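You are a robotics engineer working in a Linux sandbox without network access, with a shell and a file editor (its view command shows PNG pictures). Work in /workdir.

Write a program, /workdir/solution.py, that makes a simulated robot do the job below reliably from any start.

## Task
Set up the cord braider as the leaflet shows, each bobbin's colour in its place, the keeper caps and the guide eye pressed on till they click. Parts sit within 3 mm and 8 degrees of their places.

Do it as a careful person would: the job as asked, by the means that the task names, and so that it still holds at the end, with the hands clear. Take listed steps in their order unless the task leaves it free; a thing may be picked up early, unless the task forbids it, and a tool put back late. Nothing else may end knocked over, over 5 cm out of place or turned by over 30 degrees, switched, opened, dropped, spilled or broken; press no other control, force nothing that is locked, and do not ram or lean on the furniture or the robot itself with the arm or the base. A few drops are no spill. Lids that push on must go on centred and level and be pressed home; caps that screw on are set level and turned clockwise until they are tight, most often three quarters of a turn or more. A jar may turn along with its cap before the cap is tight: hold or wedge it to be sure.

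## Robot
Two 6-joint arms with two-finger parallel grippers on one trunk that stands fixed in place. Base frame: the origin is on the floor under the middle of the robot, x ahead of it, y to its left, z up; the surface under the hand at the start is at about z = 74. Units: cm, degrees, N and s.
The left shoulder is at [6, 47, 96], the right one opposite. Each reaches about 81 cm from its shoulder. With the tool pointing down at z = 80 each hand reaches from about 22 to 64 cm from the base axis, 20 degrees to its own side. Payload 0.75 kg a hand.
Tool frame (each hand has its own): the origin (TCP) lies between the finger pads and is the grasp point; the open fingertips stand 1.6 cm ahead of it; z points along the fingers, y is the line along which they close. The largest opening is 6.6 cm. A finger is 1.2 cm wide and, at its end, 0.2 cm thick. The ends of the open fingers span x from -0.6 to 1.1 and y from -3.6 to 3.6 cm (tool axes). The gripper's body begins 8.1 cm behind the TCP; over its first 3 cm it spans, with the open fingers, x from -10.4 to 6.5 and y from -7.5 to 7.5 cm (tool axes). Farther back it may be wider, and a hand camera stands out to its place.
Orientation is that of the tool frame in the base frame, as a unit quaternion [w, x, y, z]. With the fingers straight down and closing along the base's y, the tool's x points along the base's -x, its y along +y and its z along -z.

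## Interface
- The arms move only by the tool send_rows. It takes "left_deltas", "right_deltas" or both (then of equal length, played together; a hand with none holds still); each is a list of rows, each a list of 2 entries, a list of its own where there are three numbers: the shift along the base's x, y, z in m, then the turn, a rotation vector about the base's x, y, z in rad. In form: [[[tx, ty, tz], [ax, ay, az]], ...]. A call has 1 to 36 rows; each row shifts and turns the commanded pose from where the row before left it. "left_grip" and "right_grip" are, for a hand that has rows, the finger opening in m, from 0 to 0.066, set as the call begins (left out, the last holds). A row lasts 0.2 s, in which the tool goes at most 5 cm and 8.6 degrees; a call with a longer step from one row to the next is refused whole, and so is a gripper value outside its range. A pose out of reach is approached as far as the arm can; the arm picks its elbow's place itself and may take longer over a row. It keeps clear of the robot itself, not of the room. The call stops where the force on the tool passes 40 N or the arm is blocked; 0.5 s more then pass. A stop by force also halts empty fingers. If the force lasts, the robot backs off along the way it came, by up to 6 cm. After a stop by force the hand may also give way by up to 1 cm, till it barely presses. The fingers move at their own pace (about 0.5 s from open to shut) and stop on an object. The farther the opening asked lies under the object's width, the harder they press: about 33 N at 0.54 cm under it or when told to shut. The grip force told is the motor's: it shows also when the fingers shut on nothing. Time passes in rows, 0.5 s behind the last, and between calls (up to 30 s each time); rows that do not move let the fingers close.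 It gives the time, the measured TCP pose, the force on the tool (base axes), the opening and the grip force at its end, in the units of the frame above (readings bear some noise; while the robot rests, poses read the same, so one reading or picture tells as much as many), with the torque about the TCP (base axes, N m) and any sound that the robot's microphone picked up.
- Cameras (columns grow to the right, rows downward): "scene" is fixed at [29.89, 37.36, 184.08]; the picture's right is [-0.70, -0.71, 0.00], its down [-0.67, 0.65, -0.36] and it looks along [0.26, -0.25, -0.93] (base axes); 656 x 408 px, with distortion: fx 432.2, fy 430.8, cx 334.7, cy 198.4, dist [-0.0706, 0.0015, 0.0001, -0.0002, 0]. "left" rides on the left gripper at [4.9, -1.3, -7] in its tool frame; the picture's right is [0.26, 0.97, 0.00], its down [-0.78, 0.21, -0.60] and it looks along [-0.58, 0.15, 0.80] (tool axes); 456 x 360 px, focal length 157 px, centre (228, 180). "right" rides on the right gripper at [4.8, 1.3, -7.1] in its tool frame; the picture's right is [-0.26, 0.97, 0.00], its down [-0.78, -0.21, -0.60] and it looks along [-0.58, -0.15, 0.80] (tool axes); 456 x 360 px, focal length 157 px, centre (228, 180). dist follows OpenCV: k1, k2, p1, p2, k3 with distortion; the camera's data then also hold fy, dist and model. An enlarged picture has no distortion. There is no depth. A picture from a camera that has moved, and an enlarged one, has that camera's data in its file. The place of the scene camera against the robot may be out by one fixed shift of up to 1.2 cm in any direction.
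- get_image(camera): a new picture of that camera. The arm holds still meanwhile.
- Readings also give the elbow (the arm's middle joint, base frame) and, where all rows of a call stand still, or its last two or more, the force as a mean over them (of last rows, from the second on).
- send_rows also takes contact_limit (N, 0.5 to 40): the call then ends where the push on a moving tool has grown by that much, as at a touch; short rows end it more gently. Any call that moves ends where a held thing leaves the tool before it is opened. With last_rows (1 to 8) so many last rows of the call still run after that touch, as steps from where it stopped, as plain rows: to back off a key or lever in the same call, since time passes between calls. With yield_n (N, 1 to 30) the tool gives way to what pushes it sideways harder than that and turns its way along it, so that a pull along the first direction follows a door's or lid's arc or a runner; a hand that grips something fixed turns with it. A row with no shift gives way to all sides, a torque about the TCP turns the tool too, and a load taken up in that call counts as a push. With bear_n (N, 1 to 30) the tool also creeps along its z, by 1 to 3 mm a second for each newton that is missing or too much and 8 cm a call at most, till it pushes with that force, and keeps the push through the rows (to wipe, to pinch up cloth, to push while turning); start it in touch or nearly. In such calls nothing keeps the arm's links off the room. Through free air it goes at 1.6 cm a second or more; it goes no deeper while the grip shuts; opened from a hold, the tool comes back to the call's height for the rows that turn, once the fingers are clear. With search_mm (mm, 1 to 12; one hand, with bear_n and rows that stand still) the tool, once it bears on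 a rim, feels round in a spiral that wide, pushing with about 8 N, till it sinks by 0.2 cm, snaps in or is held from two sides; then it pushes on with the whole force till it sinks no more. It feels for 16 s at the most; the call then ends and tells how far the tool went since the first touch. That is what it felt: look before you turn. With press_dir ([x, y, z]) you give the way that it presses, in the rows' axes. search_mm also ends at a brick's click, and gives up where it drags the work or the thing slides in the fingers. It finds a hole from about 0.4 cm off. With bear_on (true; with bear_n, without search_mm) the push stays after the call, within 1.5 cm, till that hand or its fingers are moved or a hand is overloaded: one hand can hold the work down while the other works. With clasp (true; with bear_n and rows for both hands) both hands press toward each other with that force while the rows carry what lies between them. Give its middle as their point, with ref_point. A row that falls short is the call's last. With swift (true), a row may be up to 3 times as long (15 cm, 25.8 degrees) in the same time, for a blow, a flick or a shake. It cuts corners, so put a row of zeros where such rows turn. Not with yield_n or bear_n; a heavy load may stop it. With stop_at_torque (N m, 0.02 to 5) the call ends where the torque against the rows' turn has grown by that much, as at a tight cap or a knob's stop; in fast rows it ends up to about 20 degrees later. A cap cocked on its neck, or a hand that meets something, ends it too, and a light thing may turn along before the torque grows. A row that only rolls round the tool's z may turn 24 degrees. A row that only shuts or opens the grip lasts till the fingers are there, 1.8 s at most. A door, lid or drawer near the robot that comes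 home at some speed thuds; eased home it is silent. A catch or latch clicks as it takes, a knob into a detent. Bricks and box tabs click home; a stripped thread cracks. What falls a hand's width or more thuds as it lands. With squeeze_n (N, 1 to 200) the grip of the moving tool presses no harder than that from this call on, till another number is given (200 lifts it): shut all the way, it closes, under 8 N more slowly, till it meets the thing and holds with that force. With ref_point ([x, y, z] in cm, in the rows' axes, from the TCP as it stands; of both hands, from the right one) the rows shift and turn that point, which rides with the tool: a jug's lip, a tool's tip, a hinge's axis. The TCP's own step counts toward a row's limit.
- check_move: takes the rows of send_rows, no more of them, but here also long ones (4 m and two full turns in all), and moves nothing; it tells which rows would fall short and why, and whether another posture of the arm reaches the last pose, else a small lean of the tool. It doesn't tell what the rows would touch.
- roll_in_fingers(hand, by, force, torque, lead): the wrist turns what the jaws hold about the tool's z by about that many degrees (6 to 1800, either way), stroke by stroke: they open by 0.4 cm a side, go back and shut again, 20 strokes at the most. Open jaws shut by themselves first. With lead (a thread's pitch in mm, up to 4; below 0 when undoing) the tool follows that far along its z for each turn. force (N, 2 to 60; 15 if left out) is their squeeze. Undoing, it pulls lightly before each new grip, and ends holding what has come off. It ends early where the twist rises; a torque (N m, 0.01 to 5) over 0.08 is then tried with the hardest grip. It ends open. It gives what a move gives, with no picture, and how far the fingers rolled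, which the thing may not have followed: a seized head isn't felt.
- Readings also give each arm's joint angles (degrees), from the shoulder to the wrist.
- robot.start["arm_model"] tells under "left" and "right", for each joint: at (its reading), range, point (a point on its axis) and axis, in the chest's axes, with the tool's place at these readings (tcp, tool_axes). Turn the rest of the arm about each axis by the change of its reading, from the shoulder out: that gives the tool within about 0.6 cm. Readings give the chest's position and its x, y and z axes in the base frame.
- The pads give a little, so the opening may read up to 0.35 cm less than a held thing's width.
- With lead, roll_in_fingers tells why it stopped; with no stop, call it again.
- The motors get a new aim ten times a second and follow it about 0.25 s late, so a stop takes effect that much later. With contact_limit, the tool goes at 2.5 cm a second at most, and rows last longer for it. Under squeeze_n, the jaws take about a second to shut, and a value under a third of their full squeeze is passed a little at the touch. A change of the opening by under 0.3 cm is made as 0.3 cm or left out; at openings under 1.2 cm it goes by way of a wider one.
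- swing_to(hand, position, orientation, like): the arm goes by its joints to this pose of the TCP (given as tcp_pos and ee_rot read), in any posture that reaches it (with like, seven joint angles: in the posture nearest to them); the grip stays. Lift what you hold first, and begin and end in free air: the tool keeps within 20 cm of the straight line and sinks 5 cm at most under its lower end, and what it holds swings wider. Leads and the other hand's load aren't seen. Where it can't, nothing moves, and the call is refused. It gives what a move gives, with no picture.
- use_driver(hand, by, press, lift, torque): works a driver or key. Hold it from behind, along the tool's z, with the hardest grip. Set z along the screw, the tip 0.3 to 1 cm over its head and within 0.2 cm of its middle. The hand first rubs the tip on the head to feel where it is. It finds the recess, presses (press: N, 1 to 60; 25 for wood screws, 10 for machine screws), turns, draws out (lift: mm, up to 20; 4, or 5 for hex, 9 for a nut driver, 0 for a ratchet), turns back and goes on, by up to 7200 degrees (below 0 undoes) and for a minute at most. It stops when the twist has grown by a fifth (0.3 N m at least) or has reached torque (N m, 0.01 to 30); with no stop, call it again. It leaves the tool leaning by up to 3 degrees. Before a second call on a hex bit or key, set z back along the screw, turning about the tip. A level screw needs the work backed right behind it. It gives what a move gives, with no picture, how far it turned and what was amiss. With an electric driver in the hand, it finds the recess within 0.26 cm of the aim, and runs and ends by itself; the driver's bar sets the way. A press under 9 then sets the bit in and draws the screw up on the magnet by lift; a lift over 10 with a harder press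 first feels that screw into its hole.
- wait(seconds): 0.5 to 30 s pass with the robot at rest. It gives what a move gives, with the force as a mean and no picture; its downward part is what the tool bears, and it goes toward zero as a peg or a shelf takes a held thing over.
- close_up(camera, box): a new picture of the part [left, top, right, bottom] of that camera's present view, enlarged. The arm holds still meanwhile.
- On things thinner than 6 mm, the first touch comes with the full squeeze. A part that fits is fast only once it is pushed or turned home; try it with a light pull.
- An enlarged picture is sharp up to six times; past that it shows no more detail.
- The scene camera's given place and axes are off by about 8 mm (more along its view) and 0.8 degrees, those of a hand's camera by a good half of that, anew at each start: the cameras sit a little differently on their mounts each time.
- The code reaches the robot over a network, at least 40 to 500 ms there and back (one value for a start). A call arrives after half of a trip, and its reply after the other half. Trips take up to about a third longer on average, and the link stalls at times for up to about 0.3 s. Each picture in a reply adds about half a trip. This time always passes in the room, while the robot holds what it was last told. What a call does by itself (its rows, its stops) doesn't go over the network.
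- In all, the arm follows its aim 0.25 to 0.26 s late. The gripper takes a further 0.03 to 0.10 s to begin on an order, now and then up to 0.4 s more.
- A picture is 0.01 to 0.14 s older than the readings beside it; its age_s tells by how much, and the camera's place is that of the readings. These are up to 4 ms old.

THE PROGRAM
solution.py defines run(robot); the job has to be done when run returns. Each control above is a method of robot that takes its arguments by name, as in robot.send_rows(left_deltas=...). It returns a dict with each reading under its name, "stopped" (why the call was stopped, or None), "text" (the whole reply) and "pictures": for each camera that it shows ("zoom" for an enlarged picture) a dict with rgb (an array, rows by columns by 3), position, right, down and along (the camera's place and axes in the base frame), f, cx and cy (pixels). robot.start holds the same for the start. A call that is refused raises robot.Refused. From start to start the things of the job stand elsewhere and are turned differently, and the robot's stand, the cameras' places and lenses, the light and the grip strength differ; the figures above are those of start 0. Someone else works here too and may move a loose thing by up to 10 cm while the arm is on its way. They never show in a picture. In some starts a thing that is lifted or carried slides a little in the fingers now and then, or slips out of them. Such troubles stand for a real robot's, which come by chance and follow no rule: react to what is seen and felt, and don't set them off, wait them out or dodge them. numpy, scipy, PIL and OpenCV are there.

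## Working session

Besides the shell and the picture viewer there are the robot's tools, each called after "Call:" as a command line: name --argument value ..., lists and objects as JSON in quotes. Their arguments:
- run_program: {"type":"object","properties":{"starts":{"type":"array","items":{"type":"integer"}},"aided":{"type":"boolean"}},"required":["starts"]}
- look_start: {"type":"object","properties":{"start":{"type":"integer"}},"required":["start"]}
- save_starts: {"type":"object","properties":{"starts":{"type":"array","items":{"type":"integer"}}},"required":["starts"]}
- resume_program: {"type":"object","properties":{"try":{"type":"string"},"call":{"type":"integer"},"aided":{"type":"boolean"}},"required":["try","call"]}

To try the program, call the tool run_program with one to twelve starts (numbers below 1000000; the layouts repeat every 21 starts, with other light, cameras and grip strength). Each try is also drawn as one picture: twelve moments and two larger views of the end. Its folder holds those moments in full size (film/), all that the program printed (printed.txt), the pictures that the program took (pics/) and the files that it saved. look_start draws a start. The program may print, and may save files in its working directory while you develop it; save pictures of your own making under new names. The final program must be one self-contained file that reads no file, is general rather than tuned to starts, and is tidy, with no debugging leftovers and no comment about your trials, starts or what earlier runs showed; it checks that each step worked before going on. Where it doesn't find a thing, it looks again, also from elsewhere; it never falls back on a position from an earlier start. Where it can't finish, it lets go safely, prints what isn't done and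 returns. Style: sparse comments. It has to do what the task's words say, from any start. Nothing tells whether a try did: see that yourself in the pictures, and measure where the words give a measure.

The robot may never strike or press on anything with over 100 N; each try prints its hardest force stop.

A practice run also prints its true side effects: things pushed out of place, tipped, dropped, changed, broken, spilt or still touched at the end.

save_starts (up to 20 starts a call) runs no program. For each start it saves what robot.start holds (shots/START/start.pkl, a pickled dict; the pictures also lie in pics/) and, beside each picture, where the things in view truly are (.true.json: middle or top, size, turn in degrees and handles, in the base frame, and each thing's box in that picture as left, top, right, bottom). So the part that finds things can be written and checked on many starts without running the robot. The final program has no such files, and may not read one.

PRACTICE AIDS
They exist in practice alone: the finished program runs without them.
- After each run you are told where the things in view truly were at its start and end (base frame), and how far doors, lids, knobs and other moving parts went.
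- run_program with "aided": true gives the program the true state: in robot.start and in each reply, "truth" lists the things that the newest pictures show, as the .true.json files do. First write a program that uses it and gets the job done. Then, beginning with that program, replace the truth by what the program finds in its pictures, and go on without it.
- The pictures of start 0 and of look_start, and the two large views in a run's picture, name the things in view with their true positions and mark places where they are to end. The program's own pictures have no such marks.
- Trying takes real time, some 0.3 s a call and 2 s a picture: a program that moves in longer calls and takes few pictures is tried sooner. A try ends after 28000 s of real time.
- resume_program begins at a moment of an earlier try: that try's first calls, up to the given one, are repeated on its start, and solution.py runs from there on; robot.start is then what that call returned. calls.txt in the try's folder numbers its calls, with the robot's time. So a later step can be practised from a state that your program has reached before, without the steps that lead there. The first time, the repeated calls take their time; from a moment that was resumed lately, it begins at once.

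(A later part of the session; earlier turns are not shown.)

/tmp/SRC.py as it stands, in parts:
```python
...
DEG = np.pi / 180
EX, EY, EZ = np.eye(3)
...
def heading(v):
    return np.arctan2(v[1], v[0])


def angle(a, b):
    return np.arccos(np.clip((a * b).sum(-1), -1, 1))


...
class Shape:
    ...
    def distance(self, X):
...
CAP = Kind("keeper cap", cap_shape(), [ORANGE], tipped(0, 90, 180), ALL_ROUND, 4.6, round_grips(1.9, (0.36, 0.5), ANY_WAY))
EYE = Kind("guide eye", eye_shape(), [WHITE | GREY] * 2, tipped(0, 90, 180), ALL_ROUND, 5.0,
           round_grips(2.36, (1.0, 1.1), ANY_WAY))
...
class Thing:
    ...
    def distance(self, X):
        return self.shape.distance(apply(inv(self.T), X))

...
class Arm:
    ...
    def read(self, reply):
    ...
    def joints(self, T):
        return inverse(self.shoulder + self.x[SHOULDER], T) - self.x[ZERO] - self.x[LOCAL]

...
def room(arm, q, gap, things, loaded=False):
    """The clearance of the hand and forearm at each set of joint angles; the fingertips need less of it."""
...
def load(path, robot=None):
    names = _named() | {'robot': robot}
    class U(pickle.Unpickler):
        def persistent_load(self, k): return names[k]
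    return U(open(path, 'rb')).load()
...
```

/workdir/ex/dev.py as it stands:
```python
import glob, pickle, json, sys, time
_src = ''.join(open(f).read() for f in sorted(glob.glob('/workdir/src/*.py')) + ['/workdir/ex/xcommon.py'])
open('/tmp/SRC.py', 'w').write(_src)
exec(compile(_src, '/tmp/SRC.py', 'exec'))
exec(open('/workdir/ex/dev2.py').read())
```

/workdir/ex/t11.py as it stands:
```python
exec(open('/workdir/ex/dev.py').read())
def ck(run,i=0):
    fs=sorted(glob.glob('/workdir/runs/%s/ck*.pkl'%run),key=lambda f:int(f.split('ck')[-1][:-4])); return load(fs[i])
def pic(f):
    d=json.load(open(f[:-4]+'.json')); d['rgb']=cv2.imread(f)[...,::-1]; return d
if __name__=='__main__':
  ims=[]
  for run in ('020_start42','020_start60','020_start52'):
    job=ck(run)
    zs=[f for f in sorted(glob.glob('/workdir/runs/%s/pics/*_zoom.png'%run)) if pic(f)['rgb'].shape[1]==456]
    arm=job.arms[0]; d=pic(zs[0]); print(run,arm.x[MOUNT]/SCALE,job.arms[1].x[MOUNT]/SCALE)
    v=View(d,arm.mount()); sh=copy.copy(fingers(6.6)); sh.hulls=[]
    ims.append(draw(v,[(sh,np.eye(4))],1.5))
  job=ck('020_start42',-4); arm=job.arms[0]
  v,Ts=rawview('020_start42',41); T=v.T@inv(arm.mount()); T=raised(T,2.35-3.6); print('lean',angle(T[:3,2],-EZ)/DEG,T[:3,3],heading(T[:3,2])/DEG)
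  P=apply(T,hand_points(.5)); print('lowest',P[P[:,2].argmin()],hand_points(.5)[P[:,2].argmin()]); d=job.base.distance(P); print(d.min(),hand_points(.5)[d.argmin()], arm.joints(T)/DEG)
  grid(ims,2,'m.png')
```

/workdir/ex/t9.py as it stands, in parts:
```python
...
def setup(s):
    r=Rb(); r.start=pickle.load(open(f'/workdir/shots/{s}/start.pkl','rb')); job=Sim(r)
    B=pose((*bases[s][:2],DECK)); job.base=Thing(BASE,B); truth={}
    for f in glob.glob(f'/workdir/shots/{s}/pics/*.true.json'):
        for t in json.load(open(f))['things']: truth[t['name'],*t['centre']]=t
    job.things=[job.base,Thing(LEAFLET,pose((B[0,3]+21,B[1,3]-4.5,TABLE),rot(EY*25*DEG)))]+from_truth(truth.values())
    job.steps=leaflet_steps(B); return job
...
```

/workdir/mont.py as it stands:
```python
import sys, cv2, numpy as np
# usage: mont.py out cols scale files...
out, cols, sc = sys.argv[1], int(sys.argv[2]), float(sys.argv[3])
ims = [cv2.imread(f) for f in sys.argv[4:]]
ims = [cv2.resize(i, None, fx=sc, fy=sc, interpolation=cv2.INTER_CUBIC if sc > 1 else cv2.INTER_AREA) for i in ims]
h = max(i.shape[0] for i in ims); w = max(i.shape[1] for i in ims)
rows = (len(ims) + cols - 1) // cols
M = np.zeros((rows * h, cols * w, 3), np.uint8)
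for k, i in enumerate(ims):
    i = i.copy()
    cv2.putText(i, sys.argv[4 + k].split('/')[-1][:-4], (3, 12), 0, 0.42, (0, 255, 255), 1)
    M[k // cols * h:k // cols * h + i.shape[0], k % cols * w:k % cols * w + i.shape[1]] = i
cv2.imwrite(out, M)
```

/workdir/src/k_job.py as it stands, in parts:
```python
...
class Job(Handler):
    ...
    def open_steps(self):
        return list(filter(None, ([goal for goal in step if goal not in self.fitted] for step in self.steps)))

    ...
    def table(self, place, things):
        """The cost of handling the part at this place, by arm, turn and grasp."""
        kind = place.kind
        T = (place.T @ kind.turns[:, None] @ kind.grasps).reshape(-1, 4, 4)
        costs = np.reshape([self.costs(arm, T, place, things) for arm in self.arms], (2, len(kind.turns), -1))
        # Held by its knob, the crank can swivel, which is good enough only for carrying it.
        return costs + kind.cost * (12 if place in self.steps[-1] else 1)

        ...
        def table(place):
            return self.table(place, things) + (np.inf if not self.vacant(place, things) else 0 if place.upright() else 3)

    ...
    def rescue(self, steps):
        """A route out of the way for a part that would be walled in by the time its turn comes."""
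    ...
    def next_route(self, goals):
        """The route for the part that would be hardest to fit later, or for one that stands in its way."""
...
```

Call:
run_program --starts '[111,105,117,108,112,115]'

```text
start 111: the program ran to its end; ended at 1204 s after 608 calls; force stops 0; side effects: none; picture: runs/025_start111/film.png
truly, at the start (base frame, cm): bobbin carrier middle [34.1, 26.9, 78.7], turned -5.0 degrees; red cord bobbin middle [33.7, -14.4, 76.6], turned -76.0 degrees; bobbin carrier middle [37.0, 8.2, 78.7], turned -141.0 degrees; gold cord bobbin middle [50.5, -21.1, 76.6], turned 65.0 degrees; bobbin carrier middle [30.8, 13.6, 78.7], turned 7.0 degrees; red cord bobbin middle [41.3, -14.6, 76.6], turned 171.0 degrees; bobbin carrier middle [45.0, 50.3, 78.7], turned 128.0 degrees; blue cord bobbin middle [63.6, -13.1, 76.6], turned -141.0 degrees; guide arch middle [62.2, 38.0, 81.4], turned -67.0 degrees; hand crank middle [62.8, -29.5, 78.5], turned -105.0 degrees; keeper cap middle [34.7, -6.7, 74.7], turned 106.0 degrees; keeper cap middle [24.8, -22.4, 74.7], turned 0.0 degrees; keeper cap middle [49.5, -28.2, 74.7], turned -10.0 degrees; keeper cap middle [51.5, -44.6, 74.7], turned 137.0 degrees; ceramic guide eye middle [59.1, -4.2, 74.9], turned 43.0 degrees; carrier holder middle [45.2, 34.0, 75.1], turned -90.0 degrees
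truly, at the end (base frame, cm): red cord bobbin middle [44.5, 11.4, 82.8], turned -36.0 degrees; bobbin carrier middle [53.3, 2.7, 81.8], turned -166.0 degrees; gold cord bobbin middle [44.5, 2.6, 82.8], turned 55.0 degrees; bobbin carrier middle [53.3, 11.5, 81.8], turned 61.0 degrees; red cord bobbin middle [53.3, 2.7, 82.8], turned 101.0 degrees; bobbin carrier middle [44.5, 11.4, 81.8], turned 138.0 degrees; blue cord bobbin middle [53.2, 11.5, 82.8], turned -51.0 degrees; guide arch middle [48.9, 7.0, 85.5], turned -90.0 degrees; hand crank middle [62.8, -29.5, 78.5], turned -105.0 degrees; keeper cap middle [53.3, 11.5, 86.2], turned 117.0 degrees; keeper cap middle [44.5, 11.4, 86.2], turned 9.0 degrees; keeper cap middle [53.3, 2.7, 86.2], turned -16.0 degrees; keeper cap middle [44.5, 2.6, 86.2], turned -149.0 degrees; ceramic guide eye middle [59.4, 10.4, 75.2], turned -6.0 degrees
Stopped: no hand can bring the guide eye to its place. Not done: guide eye, crank.
TROUBLE the guide eye is not where it was t 159.4
TROUBLE the carrier cannot be brought to its place as it is held t 163.1
TROUBLE the fingers did not close on the guide eye t 1157.1
TROUBLE no hand can bring the guide eye to its place t 1187.7
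TROUBLE no hand can bring the guide eye to its place t 1191.8
TROUBLE no hand can bring the guide eye to its place t 1195.9
TROUBLE no hand can bring the guide eye to its place t 1200.0
TROUBLE no hand can bring the guide eye to its place t 1204.1

start 105: the program ran to its end; ended at 1688 s after 788 calls; force stops 0; side effects: none; picture: runs/025_start105/film.png
truly, at the start (base frame, cm): bobbin carrier middle [35.1, 13.9, 78.7], turned -79.0 degrees; red cord bobbin middle [49.1, -26.9, 76.6], turned 27.0 degrees; bobbin carrier middle [36.2, 28.6, 75.2], turned 150.0 degrees; gold cord bobbin middle [53.5, -36.1, 76.6], turned 138.0 degrees; bobbin carrier middle [63.7, 27.2, 78.7], turned 129.0 degrees; red cord bobbin middle [35.4, -31.9, 76.6], turned 72.0 degrees; bobbin carrier middle [56.3, 30.8, 78.7], turned -124.0 degrees; blue cord bobbin middle [54.9, -8.3, 76.6], turned -37.0 degrees; guide arch middle [65.6, 48.3, 81.4], turned -105.0 degrees; hand crank middle [65.7, -17.0, 78.5], turned -92.0 degrees; keeper cap middle [38.9, -17.5, 74.7], turned -159.0 degrees; keeper cap middle [59.0, -26.9, 74.7], turned 148.0 degrees; keeper cap middle [45.0, -16.9, 74.7], turned -137.0 degrees; keeper cap middle [34.6, -15.3, 74.7], turned -28.0 degrees; ceramic guide eye middle [52.4, -17.6, 74.9], turned 32.0 degrees; crank holder middle [65.8, -16.0, 75.8], turned -92.0 degrees
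truly, at the end (base frame, cm): bobbin carrier middle [49.5, 21.4, 81.8], turned -10.0 degrees; red cord bobbin middle [58.3, 12.6, 82.8], turned 7.0 degrees; bobbin carrier middle [58.3, 12.6, 81.8], turned 19.0 degrees; gold cord bobbin middle [49.4, 12.7, 82.8], turned -42.0 degrees; bobbin carrier middle [58.3, 21.4, 81.8], turned 98.0 degrees; red cord bobbin middle [49.5, 21.4, 82.8], turned 63.0 degrees; bobbin carrier middle [49.5, 12.6, 81.8], turned -46.0 degrees; blue cord bobbin middle [58.3, 21.4, 82.8], turned -37.0 degrees; guide arch middle [53.9, 17.0, 85.5], turned 90.0 degrees; hand crank middle [51.5, 0.6, 80.4], turned -180.0 degrees; keeper cap middle [58.3, 12.6, 86.2], turned -29.0 degrees; keeper cap middle [49.5, 12.6, 86.2], turned -143.0 degrees; keeper cap middle [49.5, 21.4, 86.2], turned -108.0 degrees; keeper cap middle [58.3, 21.4, 86.2], turned 1.0 degrees; ceramic guide eye middle [53.9, 17.0, 92.4], turned 92.0 degrees; carrier holder middle [38.5, 42.1, 75.1], turned -78.0 degrees
The braider is set up.
TROUBLE the guide arch is not home t 1389.8

start 117: the program ran to its end; ended at 1319 s after 612 calls; force stops 0; side effects: none; picture: runs/025_start117/film.png
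truly, at the start (base frame, cm): bobbin carrier middle [30.5, 26.2, 78.7], turned -84.0 degrees; red cord bobbin middle [38.9, -3.4, 76.6], turned 21.0 degrees; bobbin carrier middle [47.7, 34.6, 78.7], turned 103.0 degrees; gold cord bobbin middle [60.4, 14.8, 76.6], turned -62.0 degrees; bobbin carrier middle [55.8, 53.5, 77.4], turned 161.0 degrees; red cord bobbin middle [34.1, 3.6, 76.6], turned 124.0 degrees; bobbin carrier middle [33.6, 36.9, 78.7], turned -52.0 degrees; blue cord bobbin middle [62.2, 5.1, 76.6], turned 177.0 degrees; guide arch middle [62.0, 44.2, 81.4], turned -76.0 degrees; hand crank middle [58.1, -12.3, 78.5], turned -105.0 degrees; keeper cap middle [53.2, -26.1, 74.7], turned -48.0 degrees; keeper cap middle [49.0, -2.5, 74.7], turned -62.0 degrees; keeper cap middle [41.9, -17.7, 74.7], turned -44.0 degrees; keeper cap middle [22.6, -6.0, 74.7], turned 7.0 degrees; ceramic guide eye middle [44.7, -16.8, 74.9], turned -127.0 degrees; carrier holder middle [45.7, 51.4, 75.1], turned -88.0 degrees
truly, at the end (base frame, cm): bobbin carrier middle [53.3, 26.4, 81.8], turned -93.0 degrees; red cord bobbin middle [44.5, 26.3, 82.8], turned 28.0 degrees; bobbin carrier middle [53.3, 17.6, 81.8], turned -156.0 degrees; gold cord bobbin middle [44.5, 17.6, 82.8], turned -101.0 degrees; bobbin carrier middle [44.5, 17.6, 81.8], turned -151.0 degrees; red cord bobbin middle [53.3, 17.6, 82.8], turned -177.0 degrees; bobbin carrier middle [44.5, 26.4, 81.8], turned -112.0 degrees; blue cord bobbin middle [53.3, 26.4, 82.8], turned 147.0 degrees; guide arch middle [49.0, 22.0, 85.5], turned -90.0 degrees; hand crank middle [46.5, 5.6, 80.4], turned 180.0 degrees; keeper cap middle [44.5, 17.6, 86.2], turned 83.0 degrees; keeper cap middle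 [53.3, 26.4, 86.2], turned -2.0 degrees; keeper cap middle [44.5, 26.4, 86.2], turned 47.0 degrees; keeper cap middle [53.3, 17.6, 86.2], turned -172.0 degrees; ceramic guide eye middle [49.1, 22.0, 92.4], turned -117.0 degrees; carrier holder middle [45.5, 51.4, 75.1], turned -87.0 degrees
The braider is set up.

start 108: the program ran to its end; ended at 1523 s after 606 calls; force stops 0; side effects: none; picture: runs/025_start108/film.png
truly, at the start (base frame, cm): bobbin carrier middle [64.2, 16.6, 78.7], turned -153.0 degrees; red cord bobbin middle [22.1, -24.9, 76.6], turned 52.0 degrees; bobbin carrier middle [29.2, 40.8, 78.7], turned 100.0 degrees; gold cord bobbin middle [67.9, -38.6, 76.6], turned -144.0 degrees; bobbin carrier middle [68.6, 25.4, 78.7], turned -52.0 degrees; red cord bobbin middle [39.7, -46.5, 76.6], turned -3.0 degrees; bobbin carrier middle [46.2, 18.3, 78.7], turned -89.0 degrees; blue cord bobbin middle [27.4, -14.3, 76.6], turned 130.0 degrees; guide arch middle [58.5, 31.8, 81.4], turned -92.0 degrees; hand crank middle [55.2, -35.2, 78.5], turned -97.0 degrees; keeper cap middle [61.6, 2.0, 74.7], turned 94.0 degrees; keeper cap middle [45.6, -20.3, 74.7], turned 22.0 degrees; keeper cap middle [44.1, -25.4, 74.7], turned -4.0 degrees; keeper cap middle [65.0, -10.9, 74.7], turned 46.0 degrees; ceramic guide eye middle [32.2, -1.9, 74.9], turned -27.0 degrees; crank holder middle [55.3, -34.1, 75.8], turned -97.0 degrees
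truly, at the end (base frame, cm): bobbin carrier middle [44.5, 6.4, 81.8], turned -152.0 degrees; red cord bobbin middle [44.6, 6.5, 82.8], turned -57.0 degrees; bobbin carrier middle [53.3, 6.4, 81.8], turned -56.0 degrees; gold cord bobbin middle [44.5, -2.4, 82.8], turned -143.0 degrees; bobbin carrier middle [44.5, -2.4, 81.8], turned -51.0 degrees; red cord bobbin middle [53.3, -2.4, 82.8], turned -44.0 degrees; bobbin carrier middle [53.3, -2.4, 81.8], turned -68.0 degrees; blue cord bobbin middle [53.3, 6.4, 82.8], turned 180.0 degrees; guide arch middle [48.9, 2.0, 85.5], turned -90.0 degrees; hand crank middle [46.5, -14.4, 80.4], turned -180.0 degrees; keeper cap middle [53.3, 6.4, 86.2], turned 101.0 degrees; keeper cap middle [53.3, -2.4, 86.2], turned -8.0 degrees; keeper cap middle [44.5, -2.4, 86.2], turned -22.0 degrees; keeper cap middle [44.5, 6.4, 86.2], turned 65.0 degrees; ceramic guide eye middle [48.9, 2.0, 92.4], turned -26.0 degrees
The braider is set up.
TROUBLE the keeper cap does not show in the fingers t 910.1

start 112: the program ran to its end; ended at 1523 s after 711 calls; force stops 0; side effects: none; picture: runs/025_start112/film.png
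truly, at the start (base frame, cm): bobbin carrier middle [29.5, 21.5, 78.7], turned 146.0 degrees; red cord bobbin middle [65.7, 2.7, 76.6], turned 10.0 degrees; bobbin carrier middle [33.1, 38.4, 78.7], turned 170.0 degrees; gold cord bobbin middle [32.3, 5.4, 76.6], turned 80.0 degrees; bobbin carrier middle [50.2, 27.0, 78.7], turned 151.0 degrees; red cord bobbin middle [65.9, -31.4, 76.6], turned 126.0 degrees; bobbin carrier middle [63.2, 23.8, 78.7], turned -141.0 degrees; blue cord bobbin middle [48.4, -35.2, 76.6], turned 7.0 degrees; guide arch middle [58.1, 41.8, 81.4], turned -91.0 degrees; hand crank middle [54.8, -22.4, 78.5], turned -87.0 degrees; keeper cap middle [61.5, -9.2, 74.7], turned 106.0 degrees; keeper cap middle [45.8, -22.5, 74.7], turned 1.0 degrees; keeper cap middle [36.7, -20.1, 74.7], turned 71.0 degrees; keeper cap middle [32.9, -5.0, 74.7], turned 17.0 degrees; ceramic guide eye middle [62.1, 8.8, 74.9], turned -9.0 degrees; crank holder middle [54.7, -21.4, 75.8], turned -87.0 degrees
truly, at the end (base frame, cm): red cord bobbin middle [44.5, 16.4, 82.8], turned -19.0 degrees; bobbin carrier middle [44.5, 16.5, 81.8], turned 111.0 degrees; gold cord bobbin middle [44.4, 7.7, 82.8], turned 69.0 degrees; bobbin carrier middle [44.5, 7.6, 81.8], turned -129.0 degrees; red cord bobbin middle [53.3, 7.6, 82.8], turned 86.0 degrees; blue cord bobbin middle [53.3, 16.4, 82.8], turned 152.0 degrees; guide arch middle [48.9, 12.1, 85.5], turned -90.0 degrees; hand crank middle [46.5, -4.3, 80.4], turned -180.0 degrees; keeper cap middle [44.4, 7.6, 86.2], turned 106.0 degrees; keeper cap middle [44.5, 16.5, 86.2], turned 62.0 degrees; keeper cap middle [53.3, 7.7, 86.2], turned 71.0 degrees; keeper cap middle [53.3, 16.4, 86.2], turned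 -22.0 degrees; ceramic guide eye middle [48.9, 12.1, 92.4], turned -147.0 degrees; carrier holder middle [45.2, 39.0, 75.1], turned -90.0 degrees
The braider is set up.
TROUBLE the left hand fell short t 200.8
TROUBLE the blue bobbin is not where it was t 632.5

start 115: the program ran to its end; ended at 1158 s after 498 calls; force stops 0; side effects: none; picture: runs/025_start115/film.png
truly, at the start (base frame, cm): bobbin carrier middle [34.8, 28.1, 75.2], turned 4.0 degrees; red cord bobbin middle [36.4, -37.2, 76.6], turned -102.0 degrees; bobbin carrier middle [62.3, 30.9, 78.7], turned 90.0 degrees; gold cord bobbin middle [64.1, -20.9, 76.6], turned -133.0 degrees; bobbin carrier middle [29.5, -4.6, 78.7], turned 156.0 degrees; red cord bobbin middle [32.7, -23.9, 76.6], turned 149.0 degrees; bobbin carrier middle [47.3, 8.3, 78.7], turned 131.0 degrees; blue cord bobbin middle [62.8, -55.2, 76.6], turned 57.0 degrees; guide arch middle [60.4, 13.0, 81.4], turned -75.0 degrees; hand crank middle [63.5, -42.0, 78.5], turned -71.0 degrees; keeper cap middle [36.8, -49.6, 74.7], turned -65.0 degrees; keeper cap middle [32.0, -50.0, 74.7], turned 146.0 degrees; keeper cap middle [48.6, -39.4, 74.7], turned 58.0 degrees; keeper cap middle [50.7, -34.6, 74.7], turned -82.0 degrees; ceramic guide eye middle [48.3, -29.8, 75.2], turned 178.0 degrees; carrier holder middle [35.9, 15.3, 75.1], turned -89.0 degrees
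truly, at the end (base frame, cm): bobbin carrier middle [44.5, -12.4, 81.8], turned -120.0 degrees; red cord bobbin middle [44.5, -3.6, 82.8], turned -122.0 degrees; bobbin carrier middle [53.3, -3.6, 81.8], turned 80.0 degrees; gold cord bobbin middle [44.5, -12.5, 82.8], turned -123.0 degrees; bobbin carrier middle [53.3, -12.4, 81.8], turned 95.0 degrees; red cord bobbin middle [53.2, -12.5, 82.8], turned 99.0 degrees; bobbin carrier middle [44.5, -3.6, 81.8], turned 160.0 degrees; blue cord bobbin middle [53.2, -3.7, 82.8], turned 76.0 degrees; guide arch middle [48.9, -8.0, 85.5], turned -90.0 degrees; hand crank middle [46.5, -24.4, 80.4], turned 180.0 degrees; keeper cap middle [44.5, -3.6, 86.2], turned -84.0 degrees; keeper cap middle [44.5, -12.4, 86.2], turned -154.0 degrees; keeper cap middle [53.3, -12.4, 86.2], turned 9.0 degrees; keeper cap middle [53.3, -3.6, 86.2], turned -102.0 degrees; ceramic guide eye middle [48.9, -8.0, 92.4], turned 45.0 degrees
The braider is set up.
```

```bash
cd /workdir; sed -n '/^rake/,$p' runs/025_start111/notes.txt | grep -v "^    go\|creep" | head -24 | cut -c1-130; echo ...; grep "^cost\|guide eye\|^rake\|LOOK" runs/025_start111/notes.txt | grep -B1 "eye\|rake\|LOOK" | grep -v "^--\|no hand" | cut -c1-130 | tail -n 14
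```

```text
rake right carrier 10.054577352671547 7 280
 sight #0 0.94 359 own 0.93 [ 0.06  0.05  0.15  0.06  0.44 -0.  ]
 sight #1 0.88 348 own 0.92 [ 0.03 -0.    0.   -0.06 -0.01  0.01]
 sight #2 0.87 342 own 0.95 [ 0.01  0.   -0.02  0.03  0.01 -0.01]
 at grasp [-0.05  0.01 -0.01 -0.01  0.08 -0.01]
 gap 0.67 0.8
 held #3 0.88 184 [ 0.04 -0.01  0.04  0.22  0.06  0.09] gap 0.67
 sight #4 0.79 38 own 1.00 [ 0.16  0.17 -0.26  0.22  0.87  0.29]
 shove [58.61 -4.23 73.79] [ 1.06 -7.06  0.  ]
 held #5 0.86 154 [-0.39 -0.03 -0.36  0.26 -6.4   0.17] gap 0.67
 held #6 0.75 132 [-0.29 -0.   -0.34  0.01 -5.06  0.07] gap 0.67
 held #7 0.84 141 [ 0.02 -0.    0.01  0.01  0.24  0.01] gap 0.67
   enter [0.02 0.16 0.11] rot 0.3 aim [ 0.08 -0.31 -1.19] F [-4.66 -5.16  2.13] gap 0.67
   pushed [ 0.4  -2.25  0.09] rot 0.5 aim [ 0.18 -0.43  0.43] F [ 5.74  6.5  -4.25] gap 0.67
 sight #8 0.00 0 own 0.00 [-0.99  0.13  0.    0.    0.    0.  ]
TROUBLE the guide eye is not where it was t 159.4
TROUBLE the carrier cannot be brought to its place as it is held t 163.1
 base 0.95 586 [ 0.09  0.08  0.16 -0.04  0.22  0.09]
 held #9 0.80 158 [-0.    0.03 -0.   -0.22 -0.01 -0.23] gap 0.67
   enter [0.08 0.06 0.79] rot 0.2 aim [-0.61 -0.1  -1.58] F [-0.37 -1.11  1.45] gap 0.67
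   home [ 0.08  0.08 -0.05] rot 0.3 aim [-0.64 -0.13 -1.84] F [-7.46 -8.3   6.38] gap 0.67
   relaxed [ 0.06  0.07 -0.04] rot 0.3 aim [-0.61 -0.11 -1.15] F [-3.23 -3.35  2.69] gap 0.67
 base 0.94 822 [0.04 0.02 0.06 0.05 0.05 0.07]
 sight #10 0.91 312 own 0.94 [-0.01  0.07 -0.08  0.34  0.21  0.  ]
...
LOOK 0 missing [] tipped [] t 9.6
rake right carrier 10.054577352671547 7 280
TROUBLE the guide eye is not where it was t 159.4
LOOK 1 missing [] tipped [('guide eye', array([58.49, -5.68, 75.21]), np.float64(-0.03))] t 199.5
LOOK 2 missing [] tipped [('guide eye', array([58.48, -5.85, 75.54]), np.float64(-0.02))] t 211.4
cost 34.5
right guide eye [58.48 -5.85 75.54] -> [26.01  1.51 74.  ] lean 45 t 1112.9
TROUBLE the fingers did not close on the guide eye t 1157.1
LOOK 3 missing [] tipped [('guide eye', array([58.58,  9.31, 75.19]), np.float64(0.0))] t 1167.5
LOOK 4 missing [] tipped [('guide eye', array([58.62,  9.3 , 75.44]), np.float64(-0.02))] t 1178.8
```

```bash
cd /workdir; r=runs/025_start111; n=$(grep -A12 "^right guide eye" $r/notes.txt | grep -o "sight #[0-9]*" | tail -1 | cut -d'#' -f2); python mont.py pics/m.png 3 0.7 $r/dbg00{4,5,6,7,8}.jpg $r/dbg$(printf %03d $n).jpg; sed -n '/^right guide eye/,/^TROUBLE/p' $r/notes.txt | cut -c1-100 | tail -12
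```

```text
 sight #97 0.77 307 own 1.00 [ 0.02 -0.01 -0.03  0.18  0.01 -0.25]
    go [-0.05 -0.09 -0.19 -0.1   0.33  0.19]
    go [-0.08  0.11 -0.2  -0.15 -0.08 -0.31]
    go [-0.15  0.11 -0.2  -0.13  0.09 -0.12]
    go [-0.13  0.08 -0.19 -0.15 -0.12  0.04]
    go [-0.16 -0.05 -0.05 -0.03  0.27  0.36]
    go [ 0.17 -0.06  0.03  0.01 -0.39 -0.22]
    go [ 0.19 -0.05  0.03  0.03 -0.33 -0.3 ]
    go [ 0.12 -0.02  0.03  0.1  -0.12 -0.26]
 at grasp [-0.12  0.02 -0.03 -0.1   0.12  0.26]
 gap 0.0 2.36
TROUBLE the fingers did not close on the guide eye t 1157.1
```

View /workdir/pics/m.png

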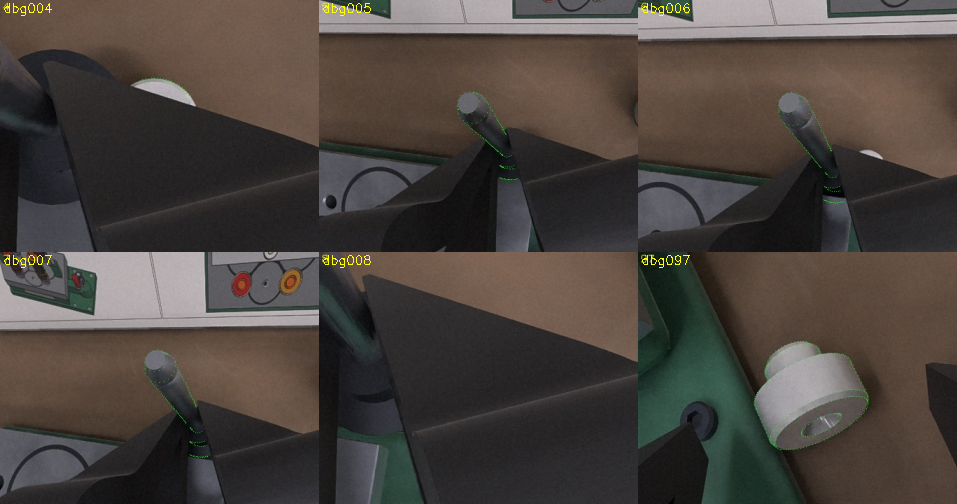

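```bash
cd /workdir; cat > ex/t24.py <<'E'
exec(open('/workdir/ex/t9.py').read().split("if __name__")[0])
def show(job,kind,tag):
    fixed=[t for t in job.things if not t.loose or t in job.fitted.values()]; o0=kind.opening
    t=min((t for t in job.things if t.kind is kind and t not in job.fitted.values()),key=lambda t:job.base.distance(t.T[:3,3])); out=[]
    for kind.opening in (o0,kind.width[0]+1.4,kind.width[0]+1.0,kind.width[0]+.7):
        tb=job.table(t,fixed); c=tb.min()
        if not np.isfinite(c): out.append('inf'); continue
        a,k,g=np.unravel_index(tb.argmin(),tb.shape); T=t.T@t.kind.turns[k]@t.kind.grasps[g]; arm=job.arms[a]
        out.append('o%.1f c%.0f clear %.2f lean %.0f az %.0f cant %.0f |'%(kind.opening,c,room(arm,arm.joints(T[None]),t.kind.opening,fixed+[t])[0],angle(T[:3,2],-EZ)/DEG,heading(T[:3,2])/DEG,np.arcsin(T[2,1])/DEG))
    kind.opening=o0; print(tag,t.T[:3,3],*out)
show(setup(6),EYE,6); show(setup(3),CAP,3); show(setup(7),EYE,7)
show(ck('024_start90',0),EYE,90); show(ck('024_start90',1),EYE,90); show(ck('025_start111',0),EYE,111); show(ck('025_start111',1),EYE,111); show(ck('025_start111',-1),EYE,111)
E
sed -i '1a def ck(run,i): return load(sorted(glob.glob("/workdir/runs/%s/ck*.pkl"%run),key=lambda f:int(f.split("ck")[-1][:-4]))[i])' ex/t24.py; python ex/t24.py 2>&1 | cut -c1-230
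```

```text
6 [59.1 -4.2 74. ] o5.0 c30 clear 0.04 lean 35 az 4 cant -14 | inf o3.4 c23 clear 0.13 lean 64 az 73 cant 0 | o3.1 c16 clear 0.29 lean 60 az 73 cant 0 |
3 [ 45.6  -20.3   73.95] o4.6 c1 clear 1.21 lean 0 az 32 cant 0 | o3.3 c1 clear 1.22 lean 0 az 22 cant 0 | o2.9 c1 clear 1.22 lean 0 az 22 cant 0 | o2.6 c1 clear 1.22 lean 0 az 22 cant 0 |
7 [62.1  8.8 74. ] o5.0 c6 clear 0.65 lean 32 az -9 cant 0 | o3.8 c6 clear 0.65 lean 32 az -9 cant 0 | o3.4 c6 clear 0.65 lean 32 az -9 cant 0 | o3.1 c5 clear 0.68 lean 28 az -29 cant 0 |
90 [59.08 -3.98 74.04] o5.0 c29 clear -0.08 lean 32 az 24 cant 14 | o3.8 c28 clear -0.05 lean 32 az 24 cant 14 | o3.4 c17 clear 0.38 lean 56 az 80 cant -1 | o3.1 c11 clear 0.76 lean 60 az 80 cant -1 |
90 [58.93 -3.56 75.19] inf inf inf inf
111 [58.45 -4.4  74.05] o5.0 c23 clear 0.16 lean 32 az 25 cant 14 | o3.8 c24 clear 0.11 lean 32 az 25 cant 14 | o3.4 c15 clear 0.36 lean 57 az 80 cant -1 | o3.1 c11 clear 0.76 lean 61 az 80 cant -1 |
111 [58.48 -5.85 75.54] o5.0 c12 clear 0.92 lean 45 az 85 cant -10 | o3.8 c17 clear 0.49 lean 45 az 85 cant -10 | o3.4 c20 clear 0.35 lean 45 az 85 cant -10 | o3.1 c22 clear 0.24 lean 45 az 85 cant -10 |
111 [58.62  9.3  75.44] inf inf inf inf
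```

```bash
cd /workdir; f() { grep -v "^    go\|creep" runs/025_start$1/notes.txt | grep -m1 -B$2 -A$3 "^TROUBLE" | cut -c1-$4; echo; }; f 108 9 5 120; f 112 5 3 200; f 105 14 10 120
```

```text
cost 25.4
left keeper cap [63.1   9.78 74.31] -> [52.73  7.46 85.4 ] lean 32 t 843.1
 sight #57 0.95 207 own 1.00 [-0.13  0.42 -0.24 -0.23 -0.18  0.02]
 sight #58 0.96 190 own 1.00 [ 0.09 -0.02  0.01 -0.    0.25  0.1 ]
 sight #59 0.91 185 own 1.00 [-0.02 -0.01 -0.02  0.    0.32  0.11]
 at grasp [ 0.13 -0.01  0.21 -0.42 -0.35  0.41]
 gap 1.77 1.9
 held #60 0.27 161 [-0.17 -0.09 -0.17  0.15 -0.89 -0.32] gap 1.77
 held #61 0.29 166 [-0.07 -0.07 -0.01  0.91  0.7  -0.74] gap 1.77
TROUBLE the keeper cap does not show in the fingers t 910.1
 base 0.92 335 [-0.04  0.01  0.03  0.08  0.02 -0.02]
 held #62 0.31 171 [ 0.19  0.16 -0.19 -0.36  1.32  0.69] gap 1.76
   enter [ 0.06 -0.12  0.55] rot 0.7 aim [-0.3   0.22 -1.33] F [ 0.92 -0.3   1.85] gap 1.76
   home [ 0.26 -0.25  0.47] rot 1.5 aim [-0.51  0.35 -1.85] F [ 0.61 -0.27  5.69] gap 1.76
   press 3 [ 0.14 -0.15  0.45] rot 1.0 aim [-0.76  0.44 -2.56] F [0.2  1.35 9.02] gap 1.76

left guide eye [61.96  9.46 74.05] -> [35.01  0.01 74.  ] lean 25 t 147.9
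 sight #6 0.94 281 own 0.95 [-0.09 -0.02  0.16  1.17  2.17 -0.15]
 sight #7 0.84 268 own 0.89 [ 0.02  0.02 -0.04  0.19  0.59  0.06]
 sight #8 0.82 285 own 0.73 [ 0.04 -0.04 -0.06 -0.2  -0.19  0.15]
  TEXT ['left hand out of reach, approached as far as the arm can: row 2 (row 2: joint 2 at its end (1 is at the shoulder); short by 0.5 cm and 1.0 degrees)'] F [-3.8, 2.6, 3.7] [-0.7, 0.8, -1.3] call
TROUBLE the left hand fell short t 200.8
CK 90
cost 10.0
left guide eye [61.96  9.46 74.05] -> [26.01 12.01 74.  ] lean 25 t 211.6

 sight #113 0.98 280 own 0.96 [ 0.03  0.05  0.    0.03 -0.01 -0.07]
 sight #114 0.97 259 own 0.96 [-0.   -0.02 -0.09  0.04 -0.01  0.  ]
 at grasp [ 0.   -0.03  0.13 -0.16  0.   -0.02]
 gap 2.77 2.95
 held #115 0.97 218 [ 0.23 -0.02  0.09 -0.    0.95  0.  ] gap 2.77
 base 1.00 59 [ 0.04 -0.02 -0.06  0.08  0.02  0.02]
 held #116 0.99 217 [-0.01 -0.   -0.02  0.02  0.17 -0.03] gap 2.77
 base 0.89 498 [-0.01  0.01  0.01  0.05  0.26 -0.05]
 legs #117 0.88 412 [-0.04  0.16  0.03  0.3  -0.32 -0.01]
   enter [0.04 0.09 2.03] rot 0.2 aim [-0.1   0.17 -1.4 ] F [ 0.63 -0.5  -0.94] gap 2.77
   home [ 0.09  0.07 -0.04] rot 0.5 aim [-0.21  0.21 -1.82] F [-0.65  1.18  3.74] gap 2.77
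   relaxed [ 0.09  0.07 -0.04] rot 0.6 aim [-0.19  0.21 -1.13] F [-0.09  1.1   0.66] gap 2.77
 base 0.85 261 [ 0.01 -0.04  0.02 -0.11  0.1  -0.08]
 sight #118 0.99 292 own 1.00 [ 0.41 -0.01 -0.1  -0.01 -0.01 -0.  ]
TROUBLE the guide arch is not home t 1389.8
CK 655
cost 6.2
left guide arch [54.24 17.01 78.6 ] -> [53.82 17.02 78.7 ] lean 12 t 1402.0
 sight #119 0.95 164 own 1.00 [-0.02  0.03  0.01 -0.01  0.   -0.07]
 sight #120 0.95 223 own 1.00 [ 0.   -0.06 -0.06 -0.03 -0.   -0.07]
 sight #121 0.97 223 own 1.00 [ 0.01 -0.08  0.01 -0.03 -0.   -0.02]
 at grasp [-0.04  0.   -0.08  0.08  0.23 -0.06]
 gap 2.77 2.95
   home [ 0.21 -0.05 -0.13] rot 0.5 aim [-0.13 -0.    0.34] F [ 9.6  -4.88  0.43] gap 2.77
   relaxed [ 0.06  0.03 -0.07] rot 0.2 aim [ 0.01 -0.07  0.97] F [ 2.46 -1.52 -4.25] gap 2.77
```

```bash
cd /workdir; r=runs/025_start108; python mont.py pics/m.png 4 0.6 $r/dbg0{59,60,62,63}.jpg;  grep -v "^    go\|creep" $r/notes.txt | grep -m1 -A18 "^TROUBLE" | tail -13 | cut -c1-120
```

```text
   press 6 [ 0.12 -0.13  0.44] rot 0.9 aim [-1.07  0.58 -3.27] F [-0.41  2.19 10.73] gap 1.76
   press 9 [ 0.16 -0.13  0.44] rot 0.7 aim [-1.41  0.76 -3.99] F [ 0.    1.44 13.71] gap 1.76
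   press 12 [ 0.17 -0.15  0.43] rot 0.9 aim [-1.74  0.97 -4.7 ] F [ 4.77 -3.2  17.84] gap 1.75
   press 15 [ 0.09 -0.04  0.46] rot 0.8 aim [-2.01  1.07 -5.45] F [ 1.67 -0.31 19.02] gap 1.75
   press 18 [ 0.12 -0.07  0.43] rot 0.9 aim [-2.33  1.27 -6.13] F [ 4.61 -2.3  22.25] gap 1.75
   press 21 [ 0.1  -0.07  0.42] rot 0.8 aim [-2.63  1.45 -6.82] F [ 3.13 -0.35 25.72] gap 1.75
   press 24 [ 0.12 -0.08  0.38] rot 0.8 aim [-2.96  1.66 -7.47] F [ 8.44 -4.79 28.94] gap 1.75
   press 27 [ 0.11 -0.06  0.35] rot 0.8 aim [-3.29  1.84 -8.12] F [ 6.65 -3.4  31.39] gap 1.75
   press 30 [-0.22  0.24 -0.53] rot 1.6 aim [-3.3   1.73 -7.92] F [ 5.44 -1.74 30.95] gap 1.71
   press 33 [-0.16  0.21 -0.55] rot 1.4 aim [-3.48  1.86 -8.63] F [ 5.04 -1.34 32.78] gap 1.71
   press 36 [ 0.05  0.09 -0.64] rot 0.6 aim [-3.86  2.09 -9.26] F [ 6.21 -1.47 34.98] gap 1.71
   relaxed [ 0.02  0.12 -0.57] rot 0.5 aim [-0.26 -0.03 -0.11] F [ 0.27  0.12 -0.08] gap 1.71
 base 0.92 357 [ 0.   -0.02  0.   -0.04  0.06  0.01]
```

View /workdir/pics/m.png

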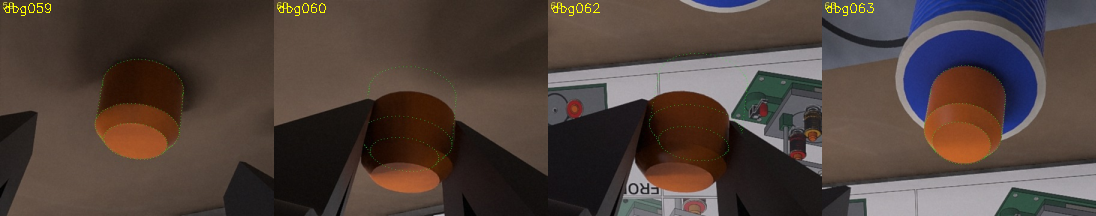

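```bash
cd /workdir; for f in runs/02[345]*/notes.txt; do awk -v f=${f:5:12} '/^(left|right) /{k=$2" "$3} /^ held/{l=$0; gsub(/[][]/," "); if ($8*$8+$10*$10>12 || $3<0.55) print f,k,l}' $f; done | cut -c1-130; cat > ex/t25.py <<'E'
exec(open('/workdir/ex/t11.py').read().split("if __name__")[0])
for run in ('025_start108','025_start112'):
  n=None
  for line in open('/workdir/runs/%s/notes.txt'%run):
    if line.startswith('CK'): n=line.split()[1]
    if line.startswith('cost') and float(line.split()[1])>20:
        job=load('/workdir/runs/%s/ck%s.pkl'%(run,n)); st=job.open_steps(); c,t,moves=job.rescue(st) or job.next_route(st[0])
        print(run,n,t.kind.name,t.T[:3,3],'%.0f'%c,[(a.name,'cant %.0f'%(np.arcsin(t.kind.grasps[g][2,1])/DEG),p.T[:3,3]) for a,k,g,p in moves])
E
python ex/t25.py
```

```text
023_start93/ guide eye  held #108 0.66 222 [ -0.5   -0.25  -0.12   6.67 -15.94   3.83] gap 2.22
023_start93/ guide eye  held #109 0.62 229 [ 0.41  0.17 -0.11 -3.21 10.21 -2.23] gap 2.22
025_start108 keeper cap  held #60 0.27 161 [-0.17 -0.09 -0.17  0.15 -0.89 -0.32] gap 1.77
025_start108 keeper cap  held #61 0.29 166 [-0.07 -0.07 -0.01  0.91  0.7  -0.74] gap 1.77
025_start108 keeper cap  held #62 0.31 171 [ 0.19  0.16 -0.19 -0.36  1.32  0.69] gap 1.76
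025_start108 108 carrier [67.87 26.57 73.98] 22 [('left', 'cant 0', array([43.99, -1.4 , 77.  ]))]
025_start108 312 keeper cap [63.1   9.78 74.31] 25 [('left', 'cant 0', array([52.73,  7.46, 85.4 ]))]
025_start112 32 red bobbin [65.55  3.44 74.04] 23 [('left', 'cant 0', array([ 26.  , -10.48,  74.  ]))]
```

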